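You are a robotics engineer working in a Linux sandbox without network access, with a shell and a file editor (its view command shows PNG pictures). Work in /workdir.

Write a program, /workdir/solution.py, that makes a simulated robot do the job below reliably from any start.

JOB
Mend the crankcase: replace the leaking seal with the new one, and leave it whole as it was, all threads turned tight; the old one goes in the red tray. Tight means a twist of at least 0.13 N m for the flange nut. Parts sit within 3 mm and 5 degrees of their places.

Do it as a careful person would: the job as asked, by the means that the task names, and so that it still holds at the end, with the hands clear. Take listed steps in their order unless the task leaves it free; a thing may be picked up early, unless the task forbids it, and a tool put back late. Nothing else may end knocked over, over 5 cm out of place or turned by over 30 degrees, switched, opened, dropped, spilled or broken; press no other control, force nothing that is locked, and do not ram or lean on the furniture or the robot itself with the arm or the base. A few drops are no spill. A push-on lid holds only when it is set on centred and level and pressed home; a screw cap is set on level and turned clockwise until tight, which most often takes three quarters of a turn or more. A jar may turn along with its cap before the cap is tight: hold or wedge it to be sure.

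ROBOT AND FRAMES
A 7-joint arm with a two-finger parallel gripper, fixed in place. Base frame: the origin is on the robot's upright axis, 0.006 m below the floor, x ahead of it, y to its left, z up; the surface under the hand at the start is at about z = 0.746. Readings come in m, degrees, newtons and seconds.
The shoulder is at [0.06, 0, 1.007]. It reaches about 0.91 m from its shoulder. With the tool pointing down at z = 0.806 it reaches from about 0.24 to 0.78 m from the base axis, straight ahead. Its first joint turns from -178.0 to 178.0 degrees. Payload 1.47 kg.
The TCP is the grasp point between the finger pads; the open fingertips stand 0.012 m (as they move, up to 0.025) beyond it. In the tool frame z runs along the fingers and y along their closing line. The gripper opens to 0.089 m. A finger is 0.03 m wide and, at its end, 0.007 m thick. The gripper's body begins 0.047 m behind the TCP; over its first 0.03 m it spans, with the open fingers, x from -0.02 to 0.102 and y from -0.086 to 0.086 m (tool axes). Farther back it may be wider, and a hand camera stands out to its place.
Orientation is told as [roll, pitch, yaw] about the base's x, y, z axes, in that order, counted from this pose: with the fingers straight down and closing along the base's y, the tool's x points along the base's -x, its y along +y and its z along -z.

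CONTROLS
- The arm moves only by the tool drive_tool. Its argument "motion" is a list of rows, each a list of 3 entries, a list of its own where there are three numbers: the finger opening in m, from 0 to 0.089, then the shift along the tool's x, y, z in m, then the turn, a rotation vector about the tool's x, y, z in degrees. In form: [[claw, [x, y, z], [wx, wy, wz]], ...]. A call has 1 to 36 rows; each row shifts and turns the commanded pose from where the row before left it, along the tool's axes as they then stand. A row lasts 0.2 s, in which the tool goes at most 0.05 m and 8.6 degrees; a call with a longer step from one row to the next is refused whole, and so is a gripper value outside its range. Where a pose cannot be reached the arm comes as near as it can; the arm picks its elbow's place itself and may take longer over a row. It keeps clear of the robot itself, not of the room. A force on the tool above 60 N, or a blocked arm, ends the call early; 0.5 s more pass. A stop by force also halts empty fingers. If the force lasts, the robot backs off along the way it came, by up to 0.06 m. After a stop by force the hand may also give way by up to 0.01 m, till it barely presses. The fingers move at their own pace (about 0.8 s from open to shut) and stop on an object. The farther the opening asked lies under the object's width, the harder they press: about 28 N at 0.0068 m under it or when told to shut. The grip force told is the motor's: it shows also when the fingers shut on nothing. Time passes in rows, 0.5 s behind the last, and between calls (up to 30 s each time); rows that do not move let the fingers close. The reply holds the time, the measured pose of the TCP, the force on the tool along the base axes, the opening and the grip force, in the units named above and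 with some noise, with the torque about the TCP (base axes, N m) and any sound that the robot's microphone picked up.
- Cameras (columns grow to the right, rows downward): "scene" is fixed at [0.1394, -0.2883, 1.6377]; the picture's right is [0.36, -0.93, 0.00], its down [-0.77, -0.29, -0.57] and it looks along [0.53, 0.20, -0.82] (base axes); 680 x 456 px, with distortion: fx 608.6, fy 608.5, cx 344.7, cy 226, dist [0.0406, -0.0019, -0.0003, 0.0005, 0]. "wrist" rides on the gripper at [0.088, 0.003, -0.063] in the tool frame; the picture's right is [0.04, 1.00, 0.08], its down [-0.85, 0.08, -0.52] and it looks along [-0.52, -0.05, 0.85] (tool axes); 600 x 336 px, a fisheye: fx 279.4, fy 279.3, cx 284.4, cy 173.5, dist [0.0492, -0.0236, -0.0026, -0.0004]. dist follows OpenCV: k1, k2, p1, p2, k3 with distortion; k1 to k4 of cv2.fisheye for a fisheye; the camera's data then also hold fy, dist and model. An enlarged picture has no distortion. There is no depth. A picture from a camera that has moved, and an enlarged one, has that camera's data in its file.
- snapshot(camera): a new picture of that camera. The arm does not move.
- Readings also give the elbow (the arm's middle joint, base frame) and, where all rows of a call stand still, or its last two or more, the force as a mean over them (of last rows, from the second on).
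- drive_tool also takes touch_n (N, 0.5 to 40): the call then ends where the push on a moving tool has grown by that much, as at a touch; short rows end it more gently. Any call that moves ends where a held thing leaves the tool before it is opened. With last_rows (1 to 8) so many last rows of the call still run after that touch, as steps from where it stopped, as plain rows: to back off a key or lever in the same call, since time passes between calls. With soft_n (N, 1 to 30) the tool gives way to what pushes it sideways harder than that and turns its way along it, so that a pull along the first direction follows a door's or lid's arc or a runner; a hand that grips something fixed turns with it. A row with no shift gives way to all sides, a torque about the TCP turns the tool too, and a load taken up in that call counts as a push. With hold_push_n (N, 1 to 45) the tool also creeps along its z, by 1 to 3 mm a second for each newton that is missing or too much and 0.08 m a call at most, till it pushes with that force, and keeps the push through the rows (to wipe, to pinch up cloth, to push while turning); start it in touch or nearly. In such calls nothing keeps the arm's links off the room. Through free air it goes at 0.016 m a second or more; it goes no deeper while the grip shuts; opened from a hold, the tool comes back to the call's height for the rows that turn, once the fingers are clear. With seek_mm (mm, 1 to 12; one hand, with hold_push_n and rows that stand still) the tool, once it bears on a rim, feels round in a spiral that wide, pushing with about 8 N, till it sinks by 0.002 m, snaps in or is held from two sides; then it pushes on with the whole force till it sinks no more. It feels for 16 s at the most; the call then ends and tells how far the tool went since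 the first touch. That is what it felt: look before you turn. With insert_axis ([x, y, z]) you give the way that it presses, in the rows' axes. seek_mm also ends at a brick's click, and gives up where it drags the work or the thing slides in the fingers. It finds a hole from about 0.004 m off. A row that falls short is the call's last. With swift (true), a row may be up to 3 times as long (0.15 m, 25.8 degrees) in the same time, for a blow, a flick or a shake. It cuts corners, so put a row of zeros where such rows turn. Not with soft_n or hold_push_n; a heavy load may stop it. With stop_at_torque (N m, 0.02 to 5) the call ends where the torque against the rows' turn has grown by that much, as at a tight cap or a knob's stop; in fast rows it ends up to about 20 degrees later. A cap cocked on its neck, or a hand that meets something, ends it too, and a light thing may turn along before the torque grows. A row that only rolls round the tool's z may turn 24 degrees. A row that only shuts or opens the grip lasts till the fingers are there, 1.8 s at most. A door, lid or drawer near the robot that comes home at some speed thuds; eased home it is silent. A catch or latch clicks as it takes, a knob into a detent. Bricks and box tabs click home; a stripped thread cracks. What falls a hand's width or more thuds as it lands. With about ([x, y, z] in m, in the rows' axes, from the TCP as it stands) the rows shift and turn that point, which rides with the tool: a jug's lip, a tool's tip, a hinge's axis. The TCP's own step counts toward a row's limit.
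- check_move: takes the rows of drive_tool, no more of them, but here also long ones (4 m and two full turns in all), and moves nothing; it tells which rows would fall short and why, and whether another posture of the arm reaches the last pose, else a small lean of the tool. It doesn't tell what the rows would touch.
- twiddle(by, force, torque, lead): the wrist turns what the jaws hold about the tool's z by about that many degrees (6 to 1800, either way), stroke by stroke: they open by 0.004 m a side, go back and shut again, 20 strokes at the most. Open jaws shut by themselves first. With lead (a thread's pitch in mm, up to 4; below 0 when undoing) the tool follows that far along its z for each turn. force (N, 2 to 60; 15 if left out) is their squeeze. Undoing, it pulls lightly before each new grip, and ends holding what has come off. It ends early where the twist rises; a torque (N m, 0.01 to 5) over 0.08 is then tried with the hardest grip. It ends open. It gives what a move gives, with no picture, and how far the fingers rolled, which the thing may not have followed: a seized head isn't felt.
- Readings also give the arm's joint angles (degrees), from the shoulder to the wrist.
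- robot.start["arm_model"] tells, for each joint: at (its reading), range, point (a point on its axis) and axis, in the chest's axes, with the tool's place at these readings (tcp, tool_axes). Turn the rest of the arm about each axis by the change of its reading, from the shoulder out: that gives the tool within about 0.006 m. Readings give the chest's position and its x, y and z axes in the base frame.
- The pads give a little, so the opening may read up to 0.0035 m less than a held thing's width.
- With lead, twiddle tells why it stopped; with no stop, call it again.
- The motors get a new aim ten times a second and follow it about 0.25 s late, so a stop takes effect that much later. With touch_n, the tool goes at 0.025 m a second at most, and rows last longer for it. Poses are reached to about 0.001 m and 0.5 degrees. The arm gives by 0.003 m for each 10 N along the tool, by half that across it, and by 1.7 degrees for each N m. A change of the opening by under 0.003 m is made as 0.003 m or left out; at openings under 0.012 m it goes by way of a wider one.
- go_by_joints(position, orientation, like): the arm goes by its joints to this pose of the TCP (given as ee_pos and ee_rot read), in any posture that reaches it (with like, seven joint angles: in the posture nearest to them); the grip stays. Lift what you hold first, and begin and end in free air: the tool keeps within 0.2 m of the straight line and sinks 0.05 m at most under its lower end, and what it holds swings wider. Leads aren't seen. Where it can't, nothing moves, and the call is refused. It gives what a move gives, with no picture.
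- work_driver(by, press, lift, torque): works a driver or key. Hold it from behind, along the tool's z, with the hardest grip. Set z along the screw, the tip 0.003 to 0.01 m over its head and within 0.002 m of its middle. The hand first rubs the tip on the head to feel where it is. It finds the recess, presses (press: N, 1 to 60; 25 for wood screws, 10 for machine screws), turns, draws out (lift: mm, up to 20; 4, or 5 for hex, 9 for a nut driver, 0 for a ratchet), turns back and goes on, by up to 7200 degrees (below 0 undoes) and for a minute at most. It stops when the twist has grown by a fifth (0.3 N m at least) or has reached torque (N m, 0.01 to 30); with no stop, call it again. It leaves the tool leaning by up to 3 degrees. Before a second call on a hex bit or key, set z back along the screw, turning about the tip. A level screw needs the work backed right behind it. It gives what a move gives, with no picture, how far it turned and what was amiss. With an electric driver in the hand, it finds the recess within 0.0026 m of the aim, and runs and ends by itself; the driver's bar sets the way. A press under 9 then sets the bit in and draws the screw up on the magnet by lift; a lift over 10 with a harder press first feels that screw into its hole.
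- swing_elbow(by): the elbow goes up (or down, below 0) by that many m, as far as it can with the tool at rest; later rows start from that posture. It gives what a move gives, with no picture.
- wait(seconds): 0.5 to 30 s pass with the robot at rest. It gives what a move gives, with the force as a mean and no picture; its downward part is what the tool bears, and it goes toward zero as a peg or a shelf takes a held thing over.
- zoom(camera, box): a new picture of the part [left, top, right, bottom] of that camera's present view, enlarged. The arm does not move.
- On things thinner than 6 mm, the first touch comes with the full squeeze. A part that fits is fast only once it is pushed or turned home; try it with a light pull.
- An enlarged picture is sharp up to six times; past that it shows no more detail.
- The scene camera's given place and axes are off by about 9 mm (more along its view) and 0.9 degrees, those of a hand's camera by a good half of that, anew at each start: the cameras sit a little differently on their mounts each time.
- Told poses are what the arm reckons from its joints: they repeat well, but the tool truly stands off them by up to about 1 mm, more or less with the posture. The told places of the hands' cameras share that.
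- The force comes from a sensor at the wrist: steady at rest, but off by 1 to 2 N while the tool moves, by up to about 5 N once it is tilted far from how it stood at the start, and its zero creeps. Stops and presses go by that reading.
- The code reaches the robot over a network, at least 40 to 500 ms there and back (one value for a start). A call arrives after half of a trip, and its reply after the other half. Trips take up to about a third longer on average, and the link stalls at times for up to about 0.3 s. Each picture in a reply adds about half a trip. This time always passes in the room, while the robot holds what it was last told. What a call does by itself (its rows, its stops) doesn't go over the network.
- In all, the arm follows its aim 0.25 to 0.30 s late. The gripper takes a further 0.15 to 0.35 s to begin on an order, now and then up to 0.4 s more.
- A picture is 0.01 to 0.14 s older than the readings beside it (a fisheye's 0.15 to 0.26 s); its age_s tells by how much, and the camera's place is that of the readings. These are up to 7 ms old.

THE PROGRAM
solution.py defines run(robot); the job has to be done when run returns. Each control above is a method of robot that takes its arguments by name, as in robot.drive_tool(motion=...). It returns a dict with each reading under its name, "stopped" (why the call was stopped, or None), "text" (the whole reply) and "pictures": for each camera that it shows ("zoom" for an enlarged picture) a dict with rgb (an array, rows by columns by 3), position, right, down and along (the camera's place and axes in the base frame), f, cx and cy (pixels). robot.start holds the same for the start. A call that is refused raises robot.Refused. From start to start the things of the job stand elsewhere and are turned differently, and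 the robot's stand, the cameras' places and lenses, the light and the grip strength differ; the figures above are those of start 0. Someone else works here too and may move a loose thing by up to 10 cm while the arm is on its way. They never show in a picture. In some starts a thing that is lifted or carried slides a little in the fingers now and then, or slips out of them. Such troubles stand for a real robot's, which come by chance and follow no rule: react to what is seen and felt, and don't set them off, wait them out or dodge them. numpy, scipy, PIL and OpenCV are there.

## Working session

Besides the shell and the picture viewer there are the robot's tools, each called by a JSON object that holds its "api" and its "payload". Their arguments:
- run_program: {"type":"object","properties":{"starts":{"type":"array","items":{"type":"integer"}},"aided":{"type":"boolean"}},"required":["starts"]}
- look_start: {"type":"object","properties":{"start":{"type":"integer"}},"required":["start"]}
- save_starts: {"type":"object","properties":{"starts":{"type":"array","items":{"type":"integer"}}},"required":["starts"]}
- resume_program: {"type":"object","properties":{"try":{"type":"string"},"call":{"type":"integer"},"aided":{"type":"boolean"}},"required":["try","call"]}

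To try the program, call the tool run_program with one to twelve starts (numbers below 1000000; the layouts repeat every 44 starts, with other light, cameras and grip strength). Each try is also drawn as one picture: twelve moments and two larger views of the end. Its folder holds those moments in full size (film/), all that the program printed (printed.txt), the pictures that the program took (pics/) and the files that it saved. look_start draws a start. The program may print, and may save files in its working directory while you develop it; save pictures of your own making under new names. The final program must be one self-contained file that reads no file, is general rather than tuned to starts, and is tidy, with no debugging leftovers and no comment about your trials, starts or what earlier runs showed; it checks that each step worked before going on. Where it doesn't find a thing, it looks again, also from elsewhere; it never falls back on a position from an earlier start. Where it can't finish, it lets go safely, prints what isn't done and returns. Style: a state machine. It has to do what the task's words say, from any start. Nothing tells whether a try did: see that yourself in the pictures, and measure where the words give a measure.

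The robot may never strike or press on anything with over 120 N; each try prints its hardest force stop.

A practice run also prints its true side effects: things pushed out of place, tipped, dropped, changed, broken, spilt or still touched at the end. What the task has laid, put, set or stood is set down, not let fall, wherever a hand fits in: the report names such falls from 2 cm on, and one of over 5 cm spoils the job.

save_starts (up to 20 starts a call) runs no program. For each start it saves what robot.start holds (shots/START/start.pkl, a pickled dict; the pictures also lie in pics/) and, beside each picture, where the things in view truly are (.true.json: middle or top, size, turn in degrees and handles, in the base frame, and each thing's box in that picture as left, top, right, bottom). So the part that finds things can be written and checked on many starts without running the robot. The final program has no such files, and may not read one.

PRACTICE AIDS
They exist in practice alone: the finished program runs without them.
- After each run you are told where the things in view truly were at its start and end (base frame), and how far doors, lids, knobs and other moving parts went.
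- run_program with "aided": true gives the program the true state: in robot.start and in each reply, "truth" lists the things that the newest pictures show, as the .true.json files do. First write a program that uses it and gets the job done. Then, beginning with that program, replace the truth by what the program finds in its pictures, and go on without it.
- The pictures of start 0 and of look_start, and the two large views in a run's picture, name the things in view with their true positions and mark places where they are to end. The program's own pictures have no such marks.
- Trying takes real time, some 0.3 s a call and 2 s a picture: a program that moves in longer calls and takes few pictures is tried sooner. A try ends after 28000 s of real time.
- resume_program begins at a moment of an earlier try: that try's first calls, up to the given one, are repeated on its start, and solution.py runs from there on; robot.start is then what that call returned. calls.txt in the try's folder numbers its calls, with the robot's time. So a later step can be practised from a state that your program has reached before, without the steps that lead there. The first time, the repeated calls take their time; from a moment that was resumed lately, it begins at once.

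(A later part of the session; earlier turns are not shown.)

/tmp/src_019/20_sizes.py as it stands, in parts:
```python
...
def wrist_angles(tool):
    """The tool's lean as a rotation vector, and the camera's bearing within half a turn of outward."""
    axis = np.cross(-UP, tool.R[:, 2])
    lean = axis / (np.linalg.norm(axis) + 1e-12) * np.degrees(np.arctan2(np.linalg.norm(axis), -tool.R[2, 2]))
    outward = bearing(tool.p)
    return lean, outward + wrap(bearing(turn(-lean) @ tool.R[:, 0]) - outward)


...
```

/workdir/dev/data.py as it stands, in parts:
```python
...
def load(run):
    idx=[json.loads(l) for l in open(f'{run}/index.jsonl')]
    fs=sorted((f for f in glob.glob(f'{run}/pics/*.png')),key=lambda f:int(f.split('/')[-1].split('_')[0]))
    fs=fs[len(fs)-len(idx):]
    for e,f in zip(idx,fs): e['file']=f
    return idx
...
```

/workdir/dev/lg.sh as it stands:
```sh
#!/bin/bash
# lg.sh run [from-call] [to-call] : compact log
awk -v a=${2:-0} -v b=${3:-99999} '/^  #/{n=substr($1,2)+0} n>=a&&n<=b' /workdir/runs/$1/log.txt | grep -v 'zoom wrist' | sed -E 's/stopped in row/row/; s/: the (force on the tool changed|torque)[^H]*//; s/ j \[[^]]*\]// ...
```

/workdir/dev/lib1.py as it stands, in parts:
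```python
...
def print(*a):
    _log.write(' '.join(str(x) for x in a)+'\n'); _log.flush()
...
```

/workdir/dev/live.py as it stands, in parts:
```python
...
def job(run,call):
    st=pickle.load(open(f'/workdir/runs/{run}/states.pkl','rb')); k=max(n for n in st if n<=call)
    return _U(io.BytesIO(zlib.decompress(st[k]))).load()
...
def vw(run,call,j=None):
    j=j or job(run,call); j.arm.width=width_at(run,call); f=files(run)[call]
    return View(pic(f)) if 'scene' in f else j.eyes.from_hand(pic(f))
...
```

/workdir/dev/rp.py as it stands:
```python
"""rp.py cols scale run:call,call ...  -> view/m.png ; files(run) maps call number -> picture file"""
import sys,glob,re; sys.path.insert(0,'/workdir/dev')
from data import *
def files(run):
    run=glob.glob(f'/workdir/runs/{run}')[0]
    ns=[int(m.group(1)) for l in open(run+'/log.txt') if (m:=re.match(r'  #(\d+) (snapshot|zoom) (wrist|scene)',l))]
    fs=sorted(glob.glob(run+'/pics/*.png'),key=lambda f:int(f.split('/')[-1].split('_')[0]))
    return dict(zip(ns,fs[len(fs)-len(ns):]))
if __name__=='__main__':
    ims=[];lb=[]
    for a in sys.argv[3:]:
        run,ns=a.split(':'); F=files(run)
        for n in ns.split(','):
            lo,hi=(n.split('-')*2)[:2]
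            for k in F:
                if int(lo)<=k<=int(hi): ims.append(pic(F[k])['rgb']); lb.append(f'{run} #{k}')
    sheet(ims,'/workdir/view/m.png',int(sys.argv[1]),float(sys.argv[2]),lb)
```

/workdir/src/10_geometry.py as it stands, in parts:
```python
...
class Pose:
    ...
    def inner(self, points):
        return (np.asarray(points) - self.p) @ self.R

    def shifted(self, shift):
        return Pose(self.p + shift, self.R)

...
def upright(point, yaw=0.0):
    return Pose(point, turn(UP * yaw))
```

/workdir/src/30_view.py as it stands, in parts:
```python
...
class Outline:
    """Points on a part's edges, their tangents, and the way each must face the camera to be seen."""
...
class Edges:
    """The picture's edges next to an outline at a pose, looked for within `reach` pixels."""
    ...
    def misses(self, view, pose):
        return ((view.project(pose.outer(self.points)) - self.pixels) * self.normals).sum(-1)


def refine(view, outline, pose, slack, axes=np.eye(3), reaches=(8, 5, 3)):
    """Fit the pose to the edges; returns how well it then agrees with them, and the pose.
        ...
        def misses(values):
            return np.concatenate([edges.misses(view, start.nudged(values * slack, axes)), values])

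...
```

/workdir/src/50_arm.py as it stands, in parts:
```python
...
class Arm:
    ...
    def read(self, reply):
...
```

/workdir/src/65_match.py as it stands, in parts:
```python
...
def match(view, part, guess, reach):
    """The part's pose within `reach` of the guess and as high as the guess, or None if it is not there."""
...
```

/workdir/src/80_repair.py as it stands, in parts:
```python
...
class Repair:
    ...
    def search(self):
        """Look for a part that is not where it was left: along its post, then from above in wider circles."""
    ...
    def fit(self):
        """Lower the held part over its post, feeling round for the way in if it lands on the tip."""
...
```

```bash
cd /workdir && grep -n "^STATE" runs/023_start48/log.txt | awk '{print $2,$3,$4,$5,$6,$7}' | tr '\n' ';' | cut -c1-3500; echo; dev/lg.sh 023_start48 36 62
```

```text
FIND_CRANKCASE None None call 1 t;MEASURE None None call 6 t;SURVEY None None call 32 t;NEXT_STEP None None call 39 t;LOCATE nut PARK call 39 t;GRIP nut PARK call 41 t;UNSCREW nut PARK call 45 t;LIFT nut PARK call 66 t;PARK nut PARK call 67 t;LOCATE nut PARK call 72 t;NEXT_STEP nut PARK call 74 t;LOCATE nut PARK call 74 t;GRIP nut PARK call 77 t;UNSCREW nut PARK call 81 t;LIFT nut PARK call 102 t;PARK nut PARK call 103 t;LOCATE nut PARK call 108 t;NEXT_STEP nut PARK call 111 t;LOCATE nut PARK call 111 t;GRIP nut PARK call 113 t;UNSCREW nut PARK call 117 t;LIFT nut PARK call 138 t;PARK nut PARK call 139 t;LOCATE nut PARK call 144 t;NEXT_STEP nut PARK call 146 t;LOCATE spacer PARK call 146 t;GRIP spacer PARK call 148 t;LIFT spacer PARK call 152 t;PARK spacer PARK call 153 t;LOCATE spacer PARK call 158 t;NEXT_STEP spacer PARK call 160 t;LOCATE spacer PARK call 160 t;GRIP spacer PARK call 163 t;LIFT spacer PARK call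 167 t;PARK spacer PARK call 168 t;LOCATE spacer PARK call 173 t;NEXT_STEP spacer PARK call 175 t;LOCATE spacer PARK call 175 t;GRIP spacer PARK call 178 t;LIFT spacer PARK call 182 t;PARK spacer PARK call 183 t;LOCATE spacer PARK call 188 t;NEXT_STEP spacer PARK call 190 t;LOCATE pump PARK call 190 t;GRIP pump PARK call 192 t;LIFT pump PARK call 196 t;PARK pump PARK call 197 t;LOCATE pump PARK call 202 t;NEXT_STEP pump PARK call 204 t;LOCATE splash shield PARK call 204;GRIP splash shield PARK call 206;LIFT splash shield PARK call 210;PARK splash shield PARK call 211;LOCATE splash shield PARK call 216;NEXT_STEP splash shield PARK call 218;LOCATE leaking seal DISCARD call 218;GRIP leaking seal DISCARD call 220;LIFT leaking seal DISCARD call 224;DISCARD leaking seal DISCARD call 225;LOCATE leaking seal DISCARD call 232;NEXT_STEP leaking seal DISCARD call 236;LOCATE new seal FIT call 236;LOCATE new seal FIT call 238;GRIP new seal FIT call 240;LIFT new seal FIT call 244;FIT new seal FIT call 245;PRESS new seal FIT call 253;LOCATE new seal FIT call 256;NEXT_STEP new seal FIT call 258;LOCATE splash shield FIT call 258;GRIP splash shield FIT call 260;LIFT splash shield FIT call 264;FIT splash shield FIT call 265;LOCATE splash shield FIT call 272;NEXT_STEP splash shield FIT call 274;LOCATE pump FIT call 274 t;GRIP pump FIT call 276 t;LIFT pump FIT call 280 t;FIT pump FIT call 281 t;LOCATE pump FIT call 288 t;NEXT_STEP pump FIT call 290 t;LOCATE spacer FIT call 290 t;GRIP spacer FIT call 292 t;LIFT spacer FIT call 296 t;FIT spacer FIT call 297 t;LOCATE spacer FIT call 305 t;NEXT_STEP spacer FIT call 307 t;LOCATE spacer FIT call 307 t;GRIP spacer FIT call 310 t;LIFT spacer FIT call 314 t;FIT spacer FIT call 315 t;LOCATE spacer FIT call 323 t;NEXT_STEP spacer FIT call 325 t;LOCATE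 spacer FIT call 325 t;GRIP spacer FIT call 328 t;LIFT spacer FIT call 332 t;FIT spacer FIT call 333 t;LOCATE spacer FIT call 341 t;NEXT_STEP spacer FIT call 343 t;LOCATE nut FIT call 343 t;GRIP nut FIT call 345 t;LIFT nut FIT call 349 t;FIT nut FIT call 350 t;RECOVER nut FIT call 377 t;PARK nut FIT call 377 t;LOCATE nut FIT call 382 t;GRIP nut FIT call 384 t;LIFT nut FIT call 388 t;FIT nut FIT call 389 t;RECOVER nut FIT call 420 t;PARK nut FIT call 420 t;LOCATE nut FIT call 425 t;GRIP nut FIT call 427 t;LIFT nut FIT call 431 t;FIT nut FIT call 432 t;LOCATE nut FIT call 439 t;SCREW nut FIT call 441 t;LOCATE nut FIT call 510 t;NEXT_STEP nut FIT call 512 t;LOCATE nut FIT call 512 t;GRIP nut FIT call 514 t;LIFT nut FIT call 518 t;FIT nut FIT call 519 t;LOCATE nut FIT 

 #36 t96 23 [504.0,-121.7,1050.6] [0.0,19.9,165.9] F [0.4,0.1,0.0] T -0.01 w 88.8 0.1
 #37 snapshot wrist
 #38 t101 23 [535.5,-217.8,1075.6] [0.1,0.0,-104.2] F [0.1,0.0,0.2] T 0.0 w 88.8 0.1
 #39 snapshot wrist
 survey [([223.0,75.0,0.0],4),([83.0,260.0,0.0],90),([131.0,-120.0,0.0],7)]
STATE NEXT_STEP None None call 39 t 101.2
STATE LOCATE nut PARK call 39 t 101.2
 #40 t116 22 [649.9,-151.6,875.6] [0.0,-0.1,173.2] F [0.1,0.0,0.3] T 0.01 w 21.6 0.1
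 match nut score [0.89] guess [649.5,-151.5,828.3] -> ([649.4,-151.7,828.3],-6.7,0) true [649.0,-152.0] foot 0.828 tilt 0 yaw -97.0
STATE GRIP nut PARK call 41 t 115.5
 #42 t117 3 [649.9,-151.7,875.8] [0.0,-0.1,173.2] F [0.3,-0.1,0.3] T 0.01 w 21.6 0.0
 #43 t118 4 {'touch': 7} [649.3,-151.9,855.8] [0.0,-0.1,173.2] F [0.1,-0.1,0.1] T 0.02 w 21.6 0.0
 #44 t120 1 [649.4,-151.4,856.0] [0.0,-0.1,173.2] F [0.2,0.1,0.3] T 0.02 w 12.8 21.2
 match nut score [0.74] guess [649.4,-151.7,828.3] -> ([649.1,-151.2,828.3],-0.5,0) true [649.0,-152.0] foot 0.828 tilt 0 yaw -97.0
STATE UNSCREW nut PARK call 45 t 119.5
 #46 t121 2 [649.4,-151.4,856.1] [0.0,-0.1,-156.8] F [0.2,-0.1,0.2] T 0.01 w 12.8 21.2
 #47 t134 36 [649.4,-151.5,857.0] [0.0,0.0,-156.5] F [0.1,-0.3,0.3] T 0.01 w 12.8 21.8
 #48 t147 36 [649.6,-151.6,858.1] [0.0,0.0,-156.8] F [1.9,0.8,0.0] T -0.01 w 12.8 21.7
 #49 t160 36 [649.9,-151.4,858.9] [-0.2,0.1,-156.7] F [2.2,1.2,0.1] T 0.01 w 12.8 21.6
 #50 t172 36 [649.7,-151.5,859.4] [0.0,-0.1,-156.8] F [0.2,0.0,0.4] T 0.03 w 12.8 21.4
 #51 t185 36 [649.8,-151.6,860.5] [0.1,0.2,-156.6] F [2.3,1.0,0.2] T 0.01 w 12.8 22.2
 #52 t198 36 [649.5,-151.5,861.1] [-0.1,0.2,-156.8] F [0.1,0.1,0.5] T -0.01 w 12.8 21.8
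 #53 t212 36 [649.5,-151.6,861.8] [0.0,0.1,-156.7] F [1.7,0.9,0.1] T 0.02 w 12.8 21.4
 #54 t224 36 [649.4,-151.7,863.1] [-0.1,0.2,-156.7] F [0.2,-0.2,0.1] T 0.02 w 12.8 22.2
 #55 t235 27 [649.5,-151.6,863.4] [-0.1,0.2,-156.6] F [2.3,1.0,0.2] T -0.01 w 12.8 21.7
 #56 t236 3 {'touch': 5} [649.5,-151.6,863.4] [-0.1,0.2,-156.7] F [1.1,0.4,0.3] T 0.02 w 12.8 21.9 STOP row 3
 #57 t237 1 [648.9,-152.5,863.2] [-0.1,0.2,-156.7] F [0.1,0.0,0.0] T 0.01 w 22.0 0.0
 #58 t238 3 [648.9,-152.4,863.2] [-0.1,0.2,-156.7] F [0.1,-0.1,0.0] T 0.0 w 22.0 0.1
 #59 t239 1 [648.8,-152.1,863.2] [-0.2,0.1,-156.7] F [-0.4,0.8,0.2] T 0.02 w 12.8 22.0
 #60 t249 27 [649.9,-151.5,863.7] [0.0,0.0,-156.7] F [2.4,1.0,0.1] T 0.02 w 12.8 21.6
 #61 t250 3 {'touch': 5} [649.9,-151.5,863.7] [-0.1,0.0,-156.9] F [1.3,0.1,0.0] T 0.02 w 12.8 21.6 STOP row 3
 #62 t252 1 [649.2,-152.1,863.7] [0.0,0.0,-156.9] F [0.2,-0.2,0.2] T 0.01 w 22.0 0.0
```

```bash
cd /workdir && cat > dev/thr.py <<'EOF'
"""per run: strokes to get each nut off; touch height at fit; strokes to seat"""
import sys,glob,re
for run in sorted(sum([glob.glob(f'/workdir/runs/{a}*') for a in sys.argv[1:]],[])):
    L=open(run+'/log.txt').read().split('\n'); st=''; off=[]; scale=0; fit=[]; on=[]; seat=None; grip=[]
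    for i,l in enumerate(L):
        if l.startswith('  mount'): scale=float(l.split()[-1])
        if l.startswith('STATE'):
            st=l.split(' call')[0][6:]
            if st.startswith('UNSCREW'): off.append(0)
            if st=='FIT nut FIT': fit.append([])
        if st.startswith('UNSCREW') and (m:=re.match(r'  #\d+ t\d+ drive (\d+)  ',l)) and int(m.group(1))>=9: off[-1]+=int(m.group(1))//9
        if st=='GRIP nut PARK' and (m:=re.search(r'-> \((\[.*?\])',l)) and seat is None: seat=eval(m.group(1))[2]
        if st=='FIT nut FIT':
            if m:=re.match(r'    held .*\) (\[.*?\]) ',l): hz=eval(m.group(1))[2]; tz=z
            if m:=re.match(r'  #\d+ t\d+ drive \d+ (\{.*?\})? (\[.*?\])',l):
                z=eval(m.group(2))[2]
                if m.group(1) and 'touch' in m.group(1) and len(fit[-1])<2: fit[-1].append(round(z-tz+hz-seat,1))
    print(run.split('/')[-1],scale,'strokes off',off,'=mm',[round(o*1.25/6,1) for o in off],'touch',fit[:5])
EOF
python3 dev/thr.py 022 023; dev/lg.sh 023_start48 349 366
```

```text
022_start20 0 strokes off [] =mm [] touch []
022_start44 0 strokes off [] =mm [] touch []
022_start46 0.9939 strokes off [43, 43, 43] =mm [9.0, 9.0, 9.0] touch []
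022_start47 0 strokes off [] =mm [] touch []
022_start48 0 strokes off [] =mm [] touch []
022_start49 0.988 strokes off [37, 37, 37] =mm [7.7, 7.7, 7.7] touch [[8.3], [7.7], [8.0]]
022_start50 0 strokes off [] =mm [] touch []
022_start51 0 strokes off [] =mm [] touch []
022_start52 0 strokes off [] =mm [] touch []
022_start53 0 strokes off [] =mm [] touch []
022_start54 0.9806 strokes off [33, 33, 33] =mm [6.9, 6.9, 6.9] touch [[6.9], [6.9], [6.6]]
022_start55 0 strokes off [] =mm [] touch []
023_start20 1.042 strokes off [36, 36, 36] =mm [7.5, 7.5, 7.5] touch []
023_start44 0.9986 strokes off [34, 34, 34] =mm [7.1, 7.1, 7.1] touch [[7.6], [], [6.6], [7.3]]
023_start46 0.9944 strokes off [43, 43, 43] =mm [9.0, 9.0, 9.0] touch []
023_start47 0.9998 strokes off [43, 43, 43] =mm [9.0, 9.0, 9.0] touch []
023_start48 1.0225 strokes off [41, 41, 41] =mm [8.5, 8.5, 8.5] touch [[8.9, 8.9], [9.1, 9.1], [8.6], [8.9, 8.9], [9.2, 9.2]]
023_start50 0.9671 strokes off [39, 39, 39] =mm [8.1, 8.1, 8.1] touch [[8.4, 8.4], [8.2, 8.2], [8.6, 8.6], [8.6, 8.6], [8.2]]
023_start51 1.0127 strokes off [41, 41, 41] =mm [8.5, 8.5, 8.5] touch [[9.1, 9.1], [8.7, 8.7], [9.4, 9.4], [9.3, 9.3]]
023_start52 1.0421 strokes off [36, 36, 36] =mm [7.5, 7.5, 7.5] touch [[8.6], [8.2], [8.6, 8.6]]
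023_start53 0.9866 strokes off [34, 34, 34] =mm [7.1, 7.1, 7.1] touch [[7.7], [7.1], [7.2]]
023_start55 0.9848 strokes off [34, 34, 34] =mm [7.1, 7.1, 7.1] touch []
023_start56 0.9834 strokes off [37, 37, 37] =mm [7.7, 7.7, 7.7] touch [[8.4, 8.4], [8.1], [8.6], [8.2, 8.2], [8.4, 8.4]]
023_start57 1.0395 strokes off [38, 38, 38] =mm [7.9, 7.9, 7.9] touch [[9.5, 9.5], [9.4, 9.4], [8.9, 8.9], [9.4, 9.4], [8.9, 8.9]]
 match nut score [0.87] guess [416.5,-32.0,735.0] -> ([416.1,-32.3,735.0],25.4,0) true [417.0,-32.0] foot 0.735 tilt 0 yaw -126.0
STATE LIFT nut FIT call 349 t 1049.0
 #350 t1050 3 [416.0,-32.4,774.2] [-0.1,0.0,-156.5] F [0.0,0.0,0.1] T 0.01 w 12.8 22.3
STATE FIT nut FIT call 350 t 1050.5
 #351 t1058 34 [504.9,-213.4,869.2] [-0.1,0.1,81.3] F [-0.3,-0.1,0.3] T 0.02 w 12.8 22.1
 held nut score [0.93] d ([-0.0,0.11,-0.03],[0.3,0.0,0.5]) [504.6,-213.7,842.4] true [505.0,-214.0] foot 0.842 tilt 0 yaw 111.0
 #353 t1060 3 [504.9,-213.4,869.3] [-0.1,0.1,81.3] F [-0.4,0.1,0.2] T 0.02 w 12.8 22.2
 #354 t1061 5 {'touch': 3.5} [505.3,-213.2,864.0] [-0.1,0.2,81.3] F [0.1,-0.1,0.6] T 0.04 w 12.8 22.0 STOP row 4
 #355 t1062 3 {'touch': 3.5} [505.3,-213.2,864.0] [-0.1,0.2,81.3] F [0.0,-0.2,0.7] T 0.04 w 12.8 21.8 STOP row 3
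 #356 t1064 3 [505.3,-213.2,868.0] [-0.1,0.1,81.3] F [-0.4,0.3,0.0] T 0.03 w 12.8 22.3
 held nut score [0.93] d ([0.0,0.16,-0.29],[0.2,-0.0,1.0]) [505.5,-213.4,841.4] true [505.0,-213.0] foot 0.841 tilt 0 yaw 111.0
 #358 t1065 3 [504.3,-213.6,867.8] [-0.1,0.1,81.3] F [-0.2,0.3,0.0] T 0.03 w 12.8 22.6
 #359 t1067 4 {'touch': 3.5} [505.3,-213.6,864.0] [-0.1,0.1,81.3] F [0.3,0.2,0.6] T 0.03 w 12.8 22.2 STOP row 3
 #360 t1068 3 {'touch': 3.5} [505.3,-213.7,864.0] [-0.1,0.1,81.3] F [0.5,0.2,0.6] T 0.04 w 12.8 21.9 STOP row 3
 #361 t1069 3 [504.3,-214.4,868.0] [-0.1,0.1,81.3] F [-0.2,0.1,0.1] T 0.03 w 12.8 22.0
 held nut score [0.93] d ([0.0,0.18,-0.53],[0.3,-0.1,1.0]) [504.5,-214.6,841.7] true [505.0,-214.0] foot 0.841 tilt 0 yaw 111.0
 #363 t1071 3 [505.8,-212.4,867.9] [-0.1,0.1,81.3] F [-0.3,0.0,0.1] T 0.03 w 12.8 22.2
 #364 t1072 4 {'touch': 3.5} [505.6,-212.7,864.4] [-0.1,0.0,81.2] F [-0.6,-0.1,0.5] T 0.03 w 12.8 22.2 STOP row 4
 #365 t1073 3 {'touch': 3.5} [505.6,-212.6,864.4] [-0.1,0.0,81.2] F [-0.7,-0.2,0.5] T 0.03 w 12.8 22.5 STOP row 2
 #366 t1074 3 [506.4,-212.0,868.4] [-0.1,0.0,81.2] F [-0.2,0.0,0.2] T 0.02 w 12.8 21.7
```

```bash
cd /workdir && dev/lg.sh 023_start55 205 228; echo ======; dev/lg.sh 023_start20 204 240
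```

```text
 #205 t783 23 [677.7,-35.2,808.2] [0.0,0.0,-179.7] F [0.1,0.0,0.6] T -0.01 w 50.7 0.0
 match new seal score [0.02] guess [678.0,-35.0,748.2] -> None true [740.0,1.0] foot 0.748 tilt 0 yaw -176.0
STATE SEARCH new seal FIT call 206 t 783.0
 #207 t786 10 [621.8,-32.5,937.4] [-0.1,19.9,177.0] F [0.0,0.5,0.6] T -0.03 w 88.9 0.1
 anywhere new seal [(0.98,[742.0,1.0,748.0]),(0.88,[738.0,-2.0,748.0]),(0.85,[744.0,-2.0,748.0])] true [740.0,1.0] foot 0.748 tilt 0 yaw -176.0
STATE LOCATE new seal FIT call 208 t 786.5
 #209 t791 11 [741.7,1.0,808.2] [0.0,-0.2,165.1] F [-0.2,0.2,0.5] T -0.01 w 50.7 0.1
 match new seal score [0.97] guess [741.5,1.0,748.2] -> ([740.8,1.2,748.2],0.0,0) true [740.0,1.0] foot 0.748 tilt 0 yaw -176.0
STATE GRIP new seal FIT call 210 t 791.4
 #211 t794 3 [741.8,1.1,808.4] [0.0,-0.1,165.1] F [-0.1,0.1,0.3] T -0.01 w 50.7 0.0
 #212 t796 7 {'touch': 7} [740.6,1.5,777.2] [0.0,-0.2,165.1] F [-0.2,0.2,0.7] T -0.01 w 50.7 0.0
 #213 t797 1 [740.7,1.4,777.7] [0.0,-0.1,164.6] F [-0.2,-0.2,0.8] T 0.0 w 36.3 2.4
 match new seal score [0.81] guess [740.8,1.2,748.2] -> ([741.3,2.0,748.2],-15.0,0) true [740.0,1.0] foot 0.748 tilt 0 yaw -177.0
STATE LIFT new seal FIT call 214 t 797.3
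 #215 t799 3 [740.1,1.5,789.0] [0.0,-0.2,164.6] F [-0.2,-0.1,0.5] T -0.01 w 36.7 2.1
STATE FIT new seal FIT call 215 t 799.4
 #216 t804 18 [585.8,102.4,914.7] [0.2,-0.1,-166.2] F [0.0,-0.2,0.6] T -0.01 w 36.7 1.9
 held new seal score [0.85] d ([0.01,0.29,-0.43],[-1.6,-0.2,-0.0]) [586.1,102.2,885.8] true [585.0,102.0] foot 0.885 tilt 0 yaw -148.0
 #218 t806 3 [586.6,101.6,914.7] [0.2,-0.1,-166.2] F [0.3,0.1,0.1] T -0.01 w 36.7 2.4
 #219 t810 29 {'touch': 8} [587.0,102.6,880.9] [0.1,0.0,-166.2] F [0.3,0.8,1.1] T -0.01 w 36.7 3.5 STOP row 15: the held thing left the tool; the commanded pose is now the measured one
TROUBLE the part slipped out of the fingers
STATE RECOVER new seal FIT call 219 t 810.4
 #220 t812 1 [587.0,102.6,880.8] [0.1,0.0,-166.2] F [-0.1,0.1,0.6] T -0.02 w 50.7 0.0
 #221 t813 4 [586.9,102.6,915.4] [0.1,0.0,-166.2] F [-0.3,-0.1,0.5] T -0.01 w 50.7 0.2
STATE LOCATE new seal FIT call 221 t 813.4
 #222 t815 3 [587.2,103.4,914.5] [0.1,0.0,-165.7] F [-0.2,0.3,0.6] T -0.02 w 50.7 0.1
 match new seal score [-0.02] guess [587.2,103.4,851.4] -> None true [586.0,102.0] foot 0.869 tilt 9 yaw -151.0
STATE SEARCH new seal FIT call 223 t 814.9
 #224 t817 5 [586.8,103.1,934.8] [0.1,0.0,-165.7] F [0.4,0.0,0.2] T -0.01 w 50.7 0.0
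 on_post new seal [0.77] [0.3,-0.0,50.5] true [586.0,102.0] foot 0.869 tilt 9 yaw -151.0
STATE LOCATE new seal FIT call 225 t 817.3
 #226 t820 5 [586.7,102.4,918.0] [0.1,0.0,-165.7] F [0.0,0.1,0.5] T 0.0 w 50.7 0.0
 match new seal score [0.51] guess [587.0,102.7,871.1] -> None true [586.0,102.0] foot 0.869 tilt 9 yaw -151.0
STATE SEARCH new seal FIT call 227 t 819.7
 #228 t822 5 [586.6,102.0,934.3] [0.1,0.0,-165.7] F [0.2,0.0,0.6] T 0.0 w 50.7 0.1
======
 #204 t752 6 [722.7,22.5,899.0] [0.0,0.0,-180.0] F [-0.7,-0.2,-1.3] T 0.03 w 52.9 0.1
 #205 snapshot wrist
STATE NEXT_STEP leaking seal DISCARD call 205 t 751.7
STATE LOCATE new seal FIT call 205 t 751.7
 #206 t758 25 [648.3,-442.9,800.4] [0.2,11.8,105.3] F [-1.2,-0.7,-1.3] T 0.07 w 52.9 0.0
 match new seal score [0.96] guess [648.0,-443.0,738.5] -> ([646.0,-444.6,738.5],0.0,0) true [646.0,-444.0] foot 0.738 tilt 0 yaw 124.0
STATE GRIP new seal FIT call 207 t 757.8
 #208 t760 3 [646.9,-445.0,800.9] [0.2,11.8,105.3] F [-1.0,-0.3,-1.2] T 0.06 w 52.9 0.2
 #209 t762 7 {'touch': 7} [646.3,-445.0,767.8] [-0.1,11.9,104.9] F [-0.8,-0.2,-1.1] T 0.06 w 52.9 0.1
 #210 t763 1 [646.3,-445.1,768.3] [-0.1,12.0,104.9] F [-1.0,-0.3,-0.8] T 0.06 w 36.7 14.5
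TROUBLE the fingers did not shut on the new seal
STATE RECOVER new seal FIT call 210 t 762.7
 #211 t764 1 [646.2,-444.9,768.1] [-0.2,12.0,104.9] F [-1.0,-0.4,-1.1] T 0.06 w 53.2 0.0
 #212 t765 4 [646.5,-444.9,801.0] [-0.2,12.0,104.9] F [-0.9,0.0,-1.4] T 0.05 w 53.2 0.1
STATE LOCATE new seal FIT call 212 t 765.1
 #213 t766 3 [646.4,-444.8,800.7] [-0.1,12.0,104.9] F [-1.1,0.0,-1.5] T 0.06 w 53.2 0.0
 match new seal score [0.96] guess [646.0,-444.6,738.5] -> ([646.2,-444.7,738.5],0.0,0) true [646.0,-444.0] foot 0.738 tilt 0 yaw 123.0
STATE GRIP new seal FIT call 214 t 766.4
 #215 t768 3 [646.3,-444.9,801.9] [-0.2,12.0,104.9] F [-1.0,-0.1,-1.6] T 0.06 w 53.2 0.1
 #216 t770 7 {'touch': 7} [646.3,-444.6,768.1] [-0.2,12.0,104.9] F [-1.2,0.0,-1.5] T 0.06 w 53.2 0.0
 #217 t772 1 [646.3,-444.7,768.4] [-0.2,12.0,104.9] F [-1.1,-0.2,-1.0] T 0.06 w 38.4 2.6
 match new seal score [0.86] guess [646.2,-444.7,738.5] -> ([647.0,-444.8,738.5],-75.0,0) true [646.0,-444.0] foot 0.738 tilt 0 yaw 123.0
STATE LIFT new seal FIT call 218 t 771.5
 #219 t773 3 [646.3,-444.5,779.6] [-0.2,12.0,104.9] F [-0.7,-0.2,-1.4] T 0.05 w 38.4 2.6
STATE PARK new seal FIT call 219 t 772.9
 #220 t777 18 [443.3,-275.0,786.5] [0.0,11.8,105.0] F [-1.0,-0.2,-1.5] T 0.06 w 38.4 2.1
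 held new seal score [0.95] d ([0.21,0.49,-0.1],[-0.3,-3.0,0.0]) [443.2,-274.7,756.8] true [443.0,-275.0] foot 0.756 tilt 0 yaw 123.0
 #222 t781 15 {'touch': 3.5} [442.9,-275.1,767.8] [0.0,11.8,105.0] F [-0.9,-0.5,-1.4] T 0.06 w 38.4 2.2 STOP row 11
 #223 t782 1 [442.9,-275.1,767.7] [0.0,11.8,105.0] F [-0.9,-0.3,-1.3] T 0.06 w 53.2 0.2
 #224 t784 4 [442.7,-274.8,801.9] [0.0,11.8,105.0] F [-0.8,-0.2,-1.9] T 0.05 w 53.2 0.1
STATE LOCATE new seal FIT call 224 t 783.7
 #225 t788 17 [443.5,-275.4,798.7] [0.0,-0.1,150.1] F [-0.6,-0.1,-1.5] T 0.02 w 53.2 0.2
 match new seal score [0.97] guess [443.9,-275.4,738.5] -> ([443.1,-275.4,738.5],-74.9,0) true [442.0,-275.0] foot 0.738 tilt 0 yaw 123.0
STATE GRIP new seal FIT call 226 t 788.0
 #227 t790 3 [443.5,-275.4,798.8] [0.0,-0.1,150.1] F [-0.7,-0.1,-1.5] T 0.03 w 53.2 0.1
 #228 t792 7 {'touch': 7} [443.4,-275.2,768.4] [0.0,-0.1,150.1] F [-0.7,-0.2,-1.4] T 0.03 w 53.2 0.0
 #229 t793 1 [443.4,-275.3,768.7] [-0.1,-0.1,150.1] F [-0.4,0.0,-0.8] T 0.03 w 38.9 2.7
 match new seal score [0.78] guess [443.1,-275.4,738.5] -> ([444.3,-274.8,738.5],-29.9,0) true [442.0,-275.0] foot 0.738 tilt 0 yaw 123.0
STATE LIFT new seal FIT call 230 t 793.3
 #231 t795 3 [443.2,-276.0,779.6] [0.0,-0.1,150.1] F [-0.7,-0.1,-1.8] T 0.03 w 38.9 2.9
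STATE FIT new seal FIT call 231 t 794.7
 #232 t799 18 [611.0,-211.4,913.7] [0.0,-0.2,172.6] F [-0.7,-0.3,-1.9] T 0.03 w 38.9 3.2
 held new seal score [0.88] d ([0.09,0.38,-0.55],[-1.5,-1.2,0.0]) [610.9,-211.2,884.3] true [610.0,-211.0] foot 0.883 tilt 0 yaw 145.0
 #234 t801 3 [611.0,-211.3,913.8] [0.0,-0.2,172.6] F [-0.7,-0.3,-1.9] T 0.03 w 38.9 3.1
 #235 t803 31 {'touch': 8} [611.2,-211.6,905.4] [-0.1,0.1,172.7] F [-0.6,-0.1,-1.6] T 0.03 w 40.9 8.1 STOP row 8
 #236 t805 27 {'touch': 8} [611.8,-210.9,899.7] [0.1,-0.2,172.8] F [-0.1,-0.1,-0.9] T 0.03 w 41.2 8.4 STOP row 6
 #237 t806 3 [610.9,-211.3,903.8] [0.1,-0.2,172.8] F [-0.9,-0.2,-1.9] T 0.03 w 41.2 9.1
 held new seal score [0.76] d ([-0.87,-0.07,-3.67],[0.1,12.0,0.0]) [613.2,-210.6,878.0] true [610.0,-211.0] foot 0.869 tilt 11 yaw 147.0
 #239 t809 5 [615.7,-211.7,904.3] [0.1,-12.0,172.8] F [0.1,-0.6,-0.2] T 0.02 w 41.2 8.1
 #240 t810 28 {'touch': 8} [615.6,-211.4,898.9] [0.0,-12.1,172.8] F [-0.2,-0.5,-0.7] T 0.0 w 41.2 8.2 STOP row 6
```

```bash
cd /workdir && python3 - <<'EOF'
import glob,json,collections
c=collections.Counter()
for f in glob.glob('shots/*/pics/*.true.json'):
    d=json.load(open(f))
    ts=d if isinstance(d,list) else d.get('things',d)
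    for t in ts:
        if 'seal' in t['name']: c[(t['name'],t['tilt'])]+=1
print(c); print(len(glob.glob('shots/*')))
print([t for t in ts if 'seal' in t['name']][:1])
EOF
```

```text
Counter({('new seal', 0): 100})
50
[{'name': 'new seal', 'centre': [0.456, 0.2, 0.749], 'size': [0.038, 0.038, 0.013], 'yaw': 166.0, 'tilt': 0, 'foot_top_z': [0.742, 0.755], 'box': [310, 362, 336, 385]}]
```

```bash
cd /workdir && for r in 022_start49 022_start54 023_start44 023_start48 023_start50 023_start51 023_start52 023_start53 023_start56 023_start57; do echo "== $r"; awk '/^STATE/{p=($2=="FIT"||$2=="PRESS")&&$3=="new"} p' runs/$r/log.txt | grep -E "touch|held" | sed -E 's/stopped in row/row/; s/: the (force on the tool changed|torque)[^H]*//; s/ j \[[^]]*\]//; s/ t[0-9]+ drive [0-9]+//; s/, /,/g; s/\] \[[^]]*\] F/] F/; s/ T [^ ]+//; s/ \([0-9.]+s\)//; s/  +/ /g;s/.touch.: //' | cut -c1-150; done
```

```text
== 022_start49
 held new seal score [0.83] d ([-0.05,-0.12,-0.5],[0.9,0.7,0.0]) [649.4,-29.6,876.9] true [649.0,-29.0] foot 0.876 tilt 0 yaw -86.0
 #233 {8} [649.5,-30.2,890.4] F [1.4,-0.8,-1.3] w 38.7 9.6 STOP row 9
 #234 {8} [649.6,-30.2,887.9] F [2.3,-0.8,-2.5] w 38.7 10.3 STOP row 5
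 held new seal score [0.87] d ([-0.46,-0.32,-1.6],[1.0,6.7,0.1]) [650.1,-30.4,864.8] true [649.0,-30.0] foot 0.862 tilt 5 yaw -87.0
 #238 {8} [652.6,-29.7,841.9] F [-0.4,-0.8,-0.1] w 38.7 10.3 STOP row 24
 #242 {20} [649.8,-30.7,851.0] F [-0.4,-0.3,1.5] w 26.4 0.0 STOP row 24
 #243 {32} [649.1,-30.8,849.9] F [-1.7,0.0,3.1] w 26.4 0.2 STOP row 9HEARD snap
== 022_start54
 held new seal score [0.84] d ([-0.01,-0.31,-0.57],[0.2,0.2,0.0]) [570.0,-105.4,877.7] true [569.0,-105.0] foot 0.876 tilt 1 yaw -169.0
 #230 {8} [571.9,-106.1,841.4] F [2.1,-0.8,-0.8] w 37.2 5.0 STOP row 29
 #234 {20} [570.7,-105.6,850.5] F [-0.6,-0.1,1.6] w 26.0 0.3 STOP row 24HEARD snap
== 023_start44
 held new seal score [0.9] d ([0.12,-0.01,-0.92],[-0.1,-1.7,0.0]) [618.1,-191.4,885.4] true [619.0,-191.0] foot 0.885 tilt 0 yaw 76.0
 #221 {8} [618.3,-191.7,849.0] F [0.1,-0.7,0.4] w 39.3 8.8 STOP row 30
 #225 {20} [618.9,-191.0,858.4] F [-1.5,-0.2,1.8] w 26.4 0.1 STOP row 24
 #226 {32} [619.3,-190.9,858.2] F [-1.7,0.4,4.7] w 26.8 0.4 STOP row 8
 #227 {40} [619.8,-191.5,858.4] F [-1.3,-0.4,4.4] w 26.8 0.5 STOP row 9
== 023_start48
 held new seal score [0.9] d ([0.08,0.56,-0.69],[-0.3,-1.1,0.0]) [560.0,-140.6,878.4] true [560.0,-141.0] foot 0.877 tilt 1 yaw 141.0
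 #251 {8} [560.6,-141.3,840.8] F [0.0,-0.2,1.3] w 40.0 6.7 STOP row 30
 #255 {20} [560.4,-140.8,849.6] F [0.0,-0.1,0.4] w 26.8 0.0 STOP row 24HEARD snap
== 023_start50
 held new seal score [0.91] d ([0.09,-0.61,-0.72],[0.6,-1.3,-0.0]) [620.7,-135.0,865.6] true [620.0,-135.0] foot 0.865 tilt 0 yaw -139.0
 #245 {8} [620.2,-135.6,831.3] F [2.2,1.5,1.1] w 37.5 6.3 STOP row 29
 #249 {20} [620.9,-135.9,840.0] F [-0.5,-0.1,2.6] w 26.3 0.2 STOP row 23HEARD snap
== 023_start51
 held new seal score [0.87] d ([0.08,-0.46,-0.71],[0.1,-1.1,-0.0]) [458.9,-434.4,884.3] true [459.0,-434.0] foot 0.884 tilt 0 yaw 146.0
 #251 {8} [458.5,-436.1,847.3] F [0.1,0.4,2.3] w 39.6 7.5 STOP row 30
 #255 {20} [458.0,-436.4,856.0] F [-0.4,0.5,2.6] w 27.2 0.1 STOP row 25HEARD snap
== 023_start52
 held new seal score [0.93] d ([0.03,-0.11,-0.65],[-0.0,-0.4,0.0]) [575.8,70.0,892.8] true [575.0,70.0] foot 0.892 tilt 0 yaw -65.0
 #230 {8} [576.6,70.0,853.7] F [0.1,-1.5,1.1] w 39.5 6.4 STOP row 30
 #234 {20} [576.0,70.3,864.6] F [-0.1,-1.3,3.1] w 27.3 0.1 STOP row 24
 #235 {32} [576.6,70.7,864.6] F [0.2,-1.0,2.4] w 27.6 0.5 STOP row 7
 #236 {40} [576.5,71.4,864.5] F [0.3,-0.7,1.9] w 27.3 0.4 STOP row 9
== 023_start53
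 held new seal score [0.87] d ([0.07,-0.25,-0.75],[-0.2,-1.0,0.0]) [577.7,-63.0,872.1] true [578.0,-63.0] foot 0.872 tilt 0 yaw 171.0
 #227 {8} [578.7,-62.6,836.2] F [0.8,-0.2,-0.2] w 37.6 5.3 STOP row 29
 #231 {20} [579.2,-63.2,846.8] F [-0.2,0.0,3.1] w 26.4 0.1 STOP row 23
 #232 {32} [579.2,-63.4,846.6] F [-1.7,1.8,7.7] w 26.4 1.2 STOP row 7
 #233 {40} [579.4,-63.7,846.8] F [-0.5,-0.1,4.1] w 26.4 0.6 STOP row 9
 #240 {20} [578.7,-62.8,846.8] F [-0.4,0.2,2.3] w 26.4 0.4 STOP row 21
 #241 {32} [579.1,-62.9,846.8] F [-0.8,0.5,2.9] w 26.4 0.1 STOP row 7
 #242 {40} [579.3,-63.5,845.5] F [-1.1,-0.1,3.1] w 26.4 0.0 STOP row 9HEARD snap
== 023_start56
 held new seal score [0.88] d ([0.01,0.59,-0.66],[-0.2,-0.2,0.0]) [541.6,-175.7,869.0] true [541.0,-176.0] foot 0.868 tilt 0 yaw -105.0
 #232 {8} [542.3,-175.3,833.5] F [0.6,1.1,1.1] w 38.3 5.8 STOP row 29
 #236 {20} [543.0,-174.6,844.0] F [-0.1,0.3,0.5] w 26.1 0.3 STOP row 23
 #237 {32} [543.0,-174.7,844.0] F [-1.3,0.7,3.9] w 26.1 0.1 STOP row 7
 #238 {40} [542.8,-175.6,842.7] F [-2.9,0.5,3.5] w 26.1 0.1 STOP row 9HEARD snap
== 023_start57
 held new seal score [0.86] d ([0.04,-0.0,-0.52],[-1.2,-0.6,-0.0]) [461.2,-389.6,886.5] true [460.0,-389.0] foot 0.885 tilt 0 yaw 129.0
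 #242 {8} [462.3,-389.6,848.8] F [-0.7,0.9,0.6] w 40.0 5.9 STOP row 30
 #246 {20} [463.1,-389.9,858.4] F [-1.4,-0.1,2.1] w 28.0 0.6 STOP row 24
 #247 {32} [462.3,-389.3,857.4] F [-2.3,0.7,2.5] w 27.6 0.1 STOP row 8HEARD snap
```

```bash
cd /workdir && python3 dev/rp.py 3 0.7 023_start20:226,230,233,238 023_start55:217,227
```

```text
(no output)
```

View /workdir/view/m.png

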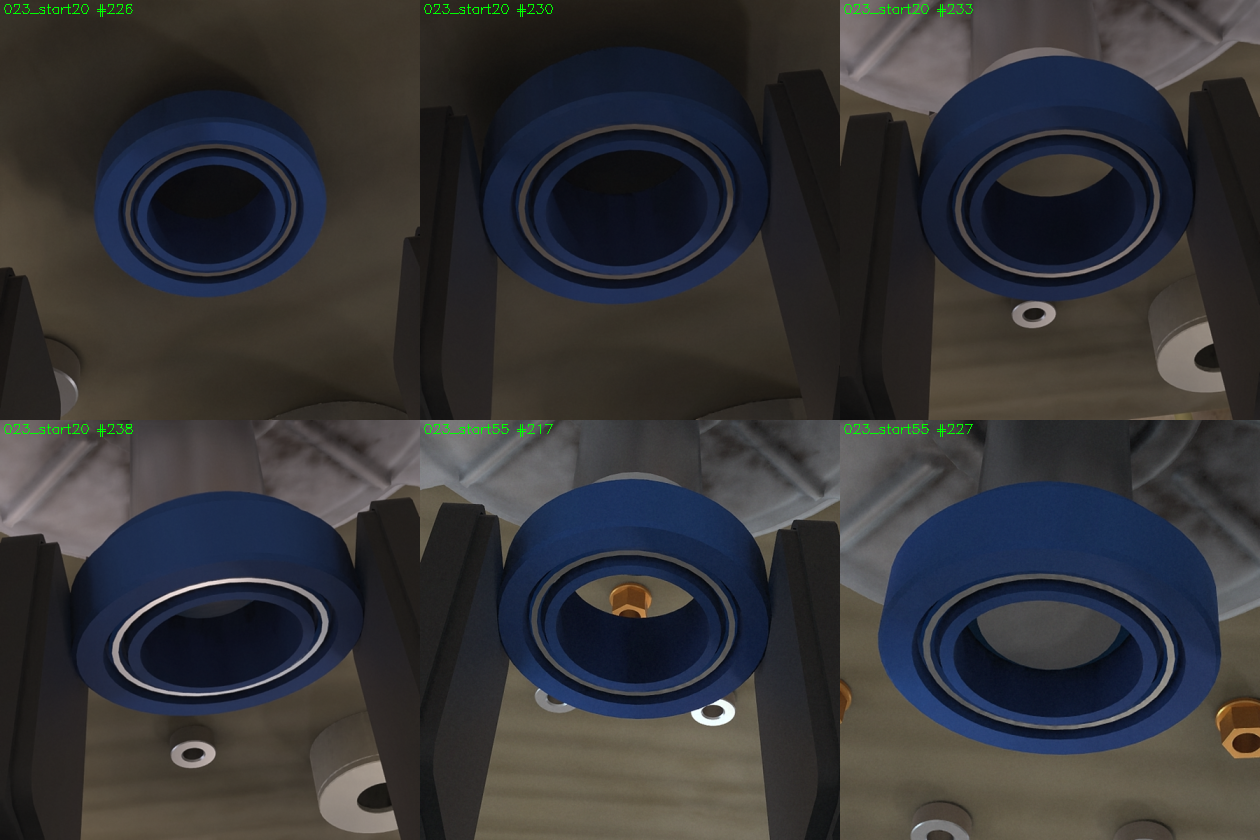

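```bash
cd /workdir && cat dev/off.py | head -40; cat > dev/t_oval.py <<'EOF'
from live import *
import glob
for run in sorted(glob.glob('/workdir/runs/023*')):
    run=run.split('/')[-1]; st=''; n=0
    for l in open(f'/workdir/runs/{run}/log.txt'):
        if m:=re.match(r'  #(\d+)',l): n=int(m.group(1))
        if l.startswith('STATE'): st=l[6:]
        if st.startswith('GRIP new seal') and l.startswith('    match'):
            j=job(run,n-1); v=vw(run,n,j); P=j.part
            g=upright(P.pose.p,wrist_angles(v.tool)[1]); g=g.shifted(g.R[:,1]*g.inner(v.tool.p)[1])
            res=[]
            for sx in np.arange(0.98,1.09,0.01):
              for sy in np.arange(0.92,1.01,0.01):
                o=Outline([(P.outline.points*[sx,sy,1],P.outline.tangents,P.outline.facing)])
                s,p=refine(v,o,g,[3,3,0,0,0,0],reaches=(5,3))
                e=Edges(v,o,p,3).misses(v,p)
                res.append((s-np.abs(e).mean()*0.2,s,sx,sy,g.inner(p.p)[:2]*1e3))
            r=max(res,key=lambda r:r[0])
            print(run,n,'w/W %.3f'%(v.width/P.width),'score %.2f sx %.2f sy %.2f'%r[1:4],r[4].round(2))
EOF
cd dev && timeout 550 python3 t_oval.py
```

```text
import sys,glob; sys.path.insert(0,'/workdir/dev')
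from data import *
for _f in sorted(glob.glob('/workdir/src/*.py')): exec(compile(open(_f).read(),_f,'exec'))
def toolpose(e): return Pose(e['p'],Rotation.from_euler('xyz',e['rot'],degrees=True).as_matrix()@FINGERS_DOWN)
def draw(v,items,k=1,crop=None):
    im=cv2.resize(v.rgb,None,fx=k,fy=k,interpolation=cv2.INTER_CUBIC)
    im=np.clip(im*(110/max(40,im.mean())),0,255).astype(np.uint8)
    for o,p in items:
        X=p.outer(o.points); m=o.exposed(p.inner(v.pose.p))&v.shows(X)
        for u in (v.project(X[m])+0.5)*k-0.5: cv2.circle(im,tuple(int(round(a*8)) for a in u),8,(0,255,0),-1,cv2.LINE_AA,3)
    if crop:
        c=(v.project(items[0][1].outer(items[0][0].points)).mean(0)*k); im=cv2.getRectSubPix(im,(crop,crop),(float(round(c[0])),float(round(c[1]))))
    return im
023_start20 218 w/W 0.952 score 0.95 sx 1.00 sy 0.96 [0.33 0.42]
023_start20 230 w/W 0.965 score 0.90 sx 1.01 sy 0.93 [0.33 0.15]
023_start44 216 w/W 0.973 score 0.93 sx 1.02 sy 0.98 [-0.29 -0.1 ]
023_start47 259 w/W 0.959 score 0.93 sx 1.00 sy 0.96 [ 0.56 -0.23]
023_start48 244 w/W 0.970 score 0.90 sx 0.99 sy 0.96 [0.55 0.  ]
023_start50 240 w/W 0.965 score 0.93 sx 0.99 sy 0.95 [ 0.36 -0.22]
023_start51 244 w/W 0.959 score 0.90 sx 1.00 sy 0.96 [-0.26 -0.48]
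023_start52 213 w/W 0.955 score 0.93 sx 1.00 sy 0.97 [ 0.16 -0.05]
023_start52 225 w/W 0.955 score 0.94 sx 1.01 sy 0.97 [-0.07  0.08]
023_start53 222 w/W 0.964 score 0.88 sx 1.01 sy 0.97 [0.24 0.21]
023_start55 214 w/W 0.952 score 0.93 sx 0.99 sy 0.96 [0.35 0.13]
023_start56 227 w/W 0.967 score 0.94 sx 0.99 sy 0.96 [0.55 0.18]
023_start57 225 w/W 0.964 score 0.93 sx 1.00 sy 0.97 [-0.05  0.47]
023_start57 237 w/W 0.964 score 0.92 sx 1.00 sy 0.97 [-0.08  0.47]
```

```bash
cd /workdir && grep -E "^  #(24[0-9]|25[0-3]) t" runs/023_start46/log.txt | cut -c1-200; grep -E "mount|survey" runs/023_start46/log.txt; ls runs/023_start46 runs/023_start46/film | head -40; sed -n 250,252p runs/023_start46/calls.txt | cut -c1-400
```

```text
  #241 t869 drive 14  [444.3, -484.3, 793.8] [-0.1, -0.1, 105.5] F [-0.3, -0.4, -0.3] T 0.01 w 39.3 27.7 j [-17.0, 15.0, 14.0]  
  #243 t873 drive 15 {'touch': 3.5} [445.0, -485.1, 776.1] [-0.1, 0.0, 105.5] F [-0.4, -0.6, 0.5] T 0.01 w 39.3 27.3 j [-17.0, 15.0, 14.0] STOP stopped in row 12: the force on the tool changed by as m
  #244 t874 drive 1  [444.9, -485.1, 776.0] [-0.1, -0.1, 105.5] F [-0.4, -0.3, -0.1] T 0.01 w 45.9 0.0 j [-17.0, 15.0, 14.0]  
  #245 t876 drive 4  [445.3, -484.9, 807.0] [-0.1, 0.0, 105.5] F [-0.5, -0.3, -0.2] T 0.01 w 45.9 0.0 j [-18.0, 14.0, 14.0]  
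  #246 t879 drive 12  [444.2, -484.1, 806.8] [-0.2, 0.0, 134.9] F [-0.5, -0.5, -0.2] T 0.01 w 51.3 0.0 j [-12.0, 10.0, -12.0]  
  #248 t881 drive 6  [444.3, -484.8, 902.9] [-0.2, 0.0, 134.9] F [-0.5, -0.3, -0.2] T 0.01 w 51.3 0.0 j [-14.0, 8.0, -11.0]  
  #250 t886 drive 23  [163.0, -706.7, 880.7] [-0.2, 0.2, 47.2] F [0.1, -0.4, -0.5] T 0.01 w 51.3 0.0 j [-25.0, 23.0, 47.0]  
  #251 t887 drive 1  [162.7, -706.6, 880.5] [-0.3, 0.1, 47.2] F [-0.6, -0.3, -0.3] T 0.01 w 51.3 0.1 j [-24.0, 23.0, 47.0]  
  #252 t888 drive 3  [162.8, -706.6, 880.6] [-0.3, 0.1, 47.2] F [-0.5, -0.4, -0.4] T 0.01 w 51.3 0.0 j [-24.0, 23.0, 47.0]  
  #253 t889 drive 7  [160.7, -707.3, 881.0] [-0.3, 0.1, 46.7] F [-0.3, -0.5, -0.2] T 0.01 w 51.3 0.0 j [-25.0, 23.0, 47.0]  
  mount [0.38, 4.69, -4.95] [-0.01, 0.14, -0.19] case [217.3, -578.3, 743.0] -52.93 scale 0.9944
  survey [([160.0, 40.0, 0.0], -8), ([66.0, 239.0, 0.0], 92), ([71.0, -130.0, 0.0], 53)]
runs/023_start46:
calls.txt
film
film.png
log.txt
pics
printed.txt
solution.py
st
states.pkl

runs/023_start46/film:
00_0s.png
01_22s.png
02_55s.png
03_99s.png
04_150s.png
05_204s.png
06_269s.png
07_348s.png
08_451s.png
09_582s.png
10_732s.png
11_895s.png
250 885.7 s drive_tool
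251 886.6 s drive_tool
252 887.9 s drive_tool
```

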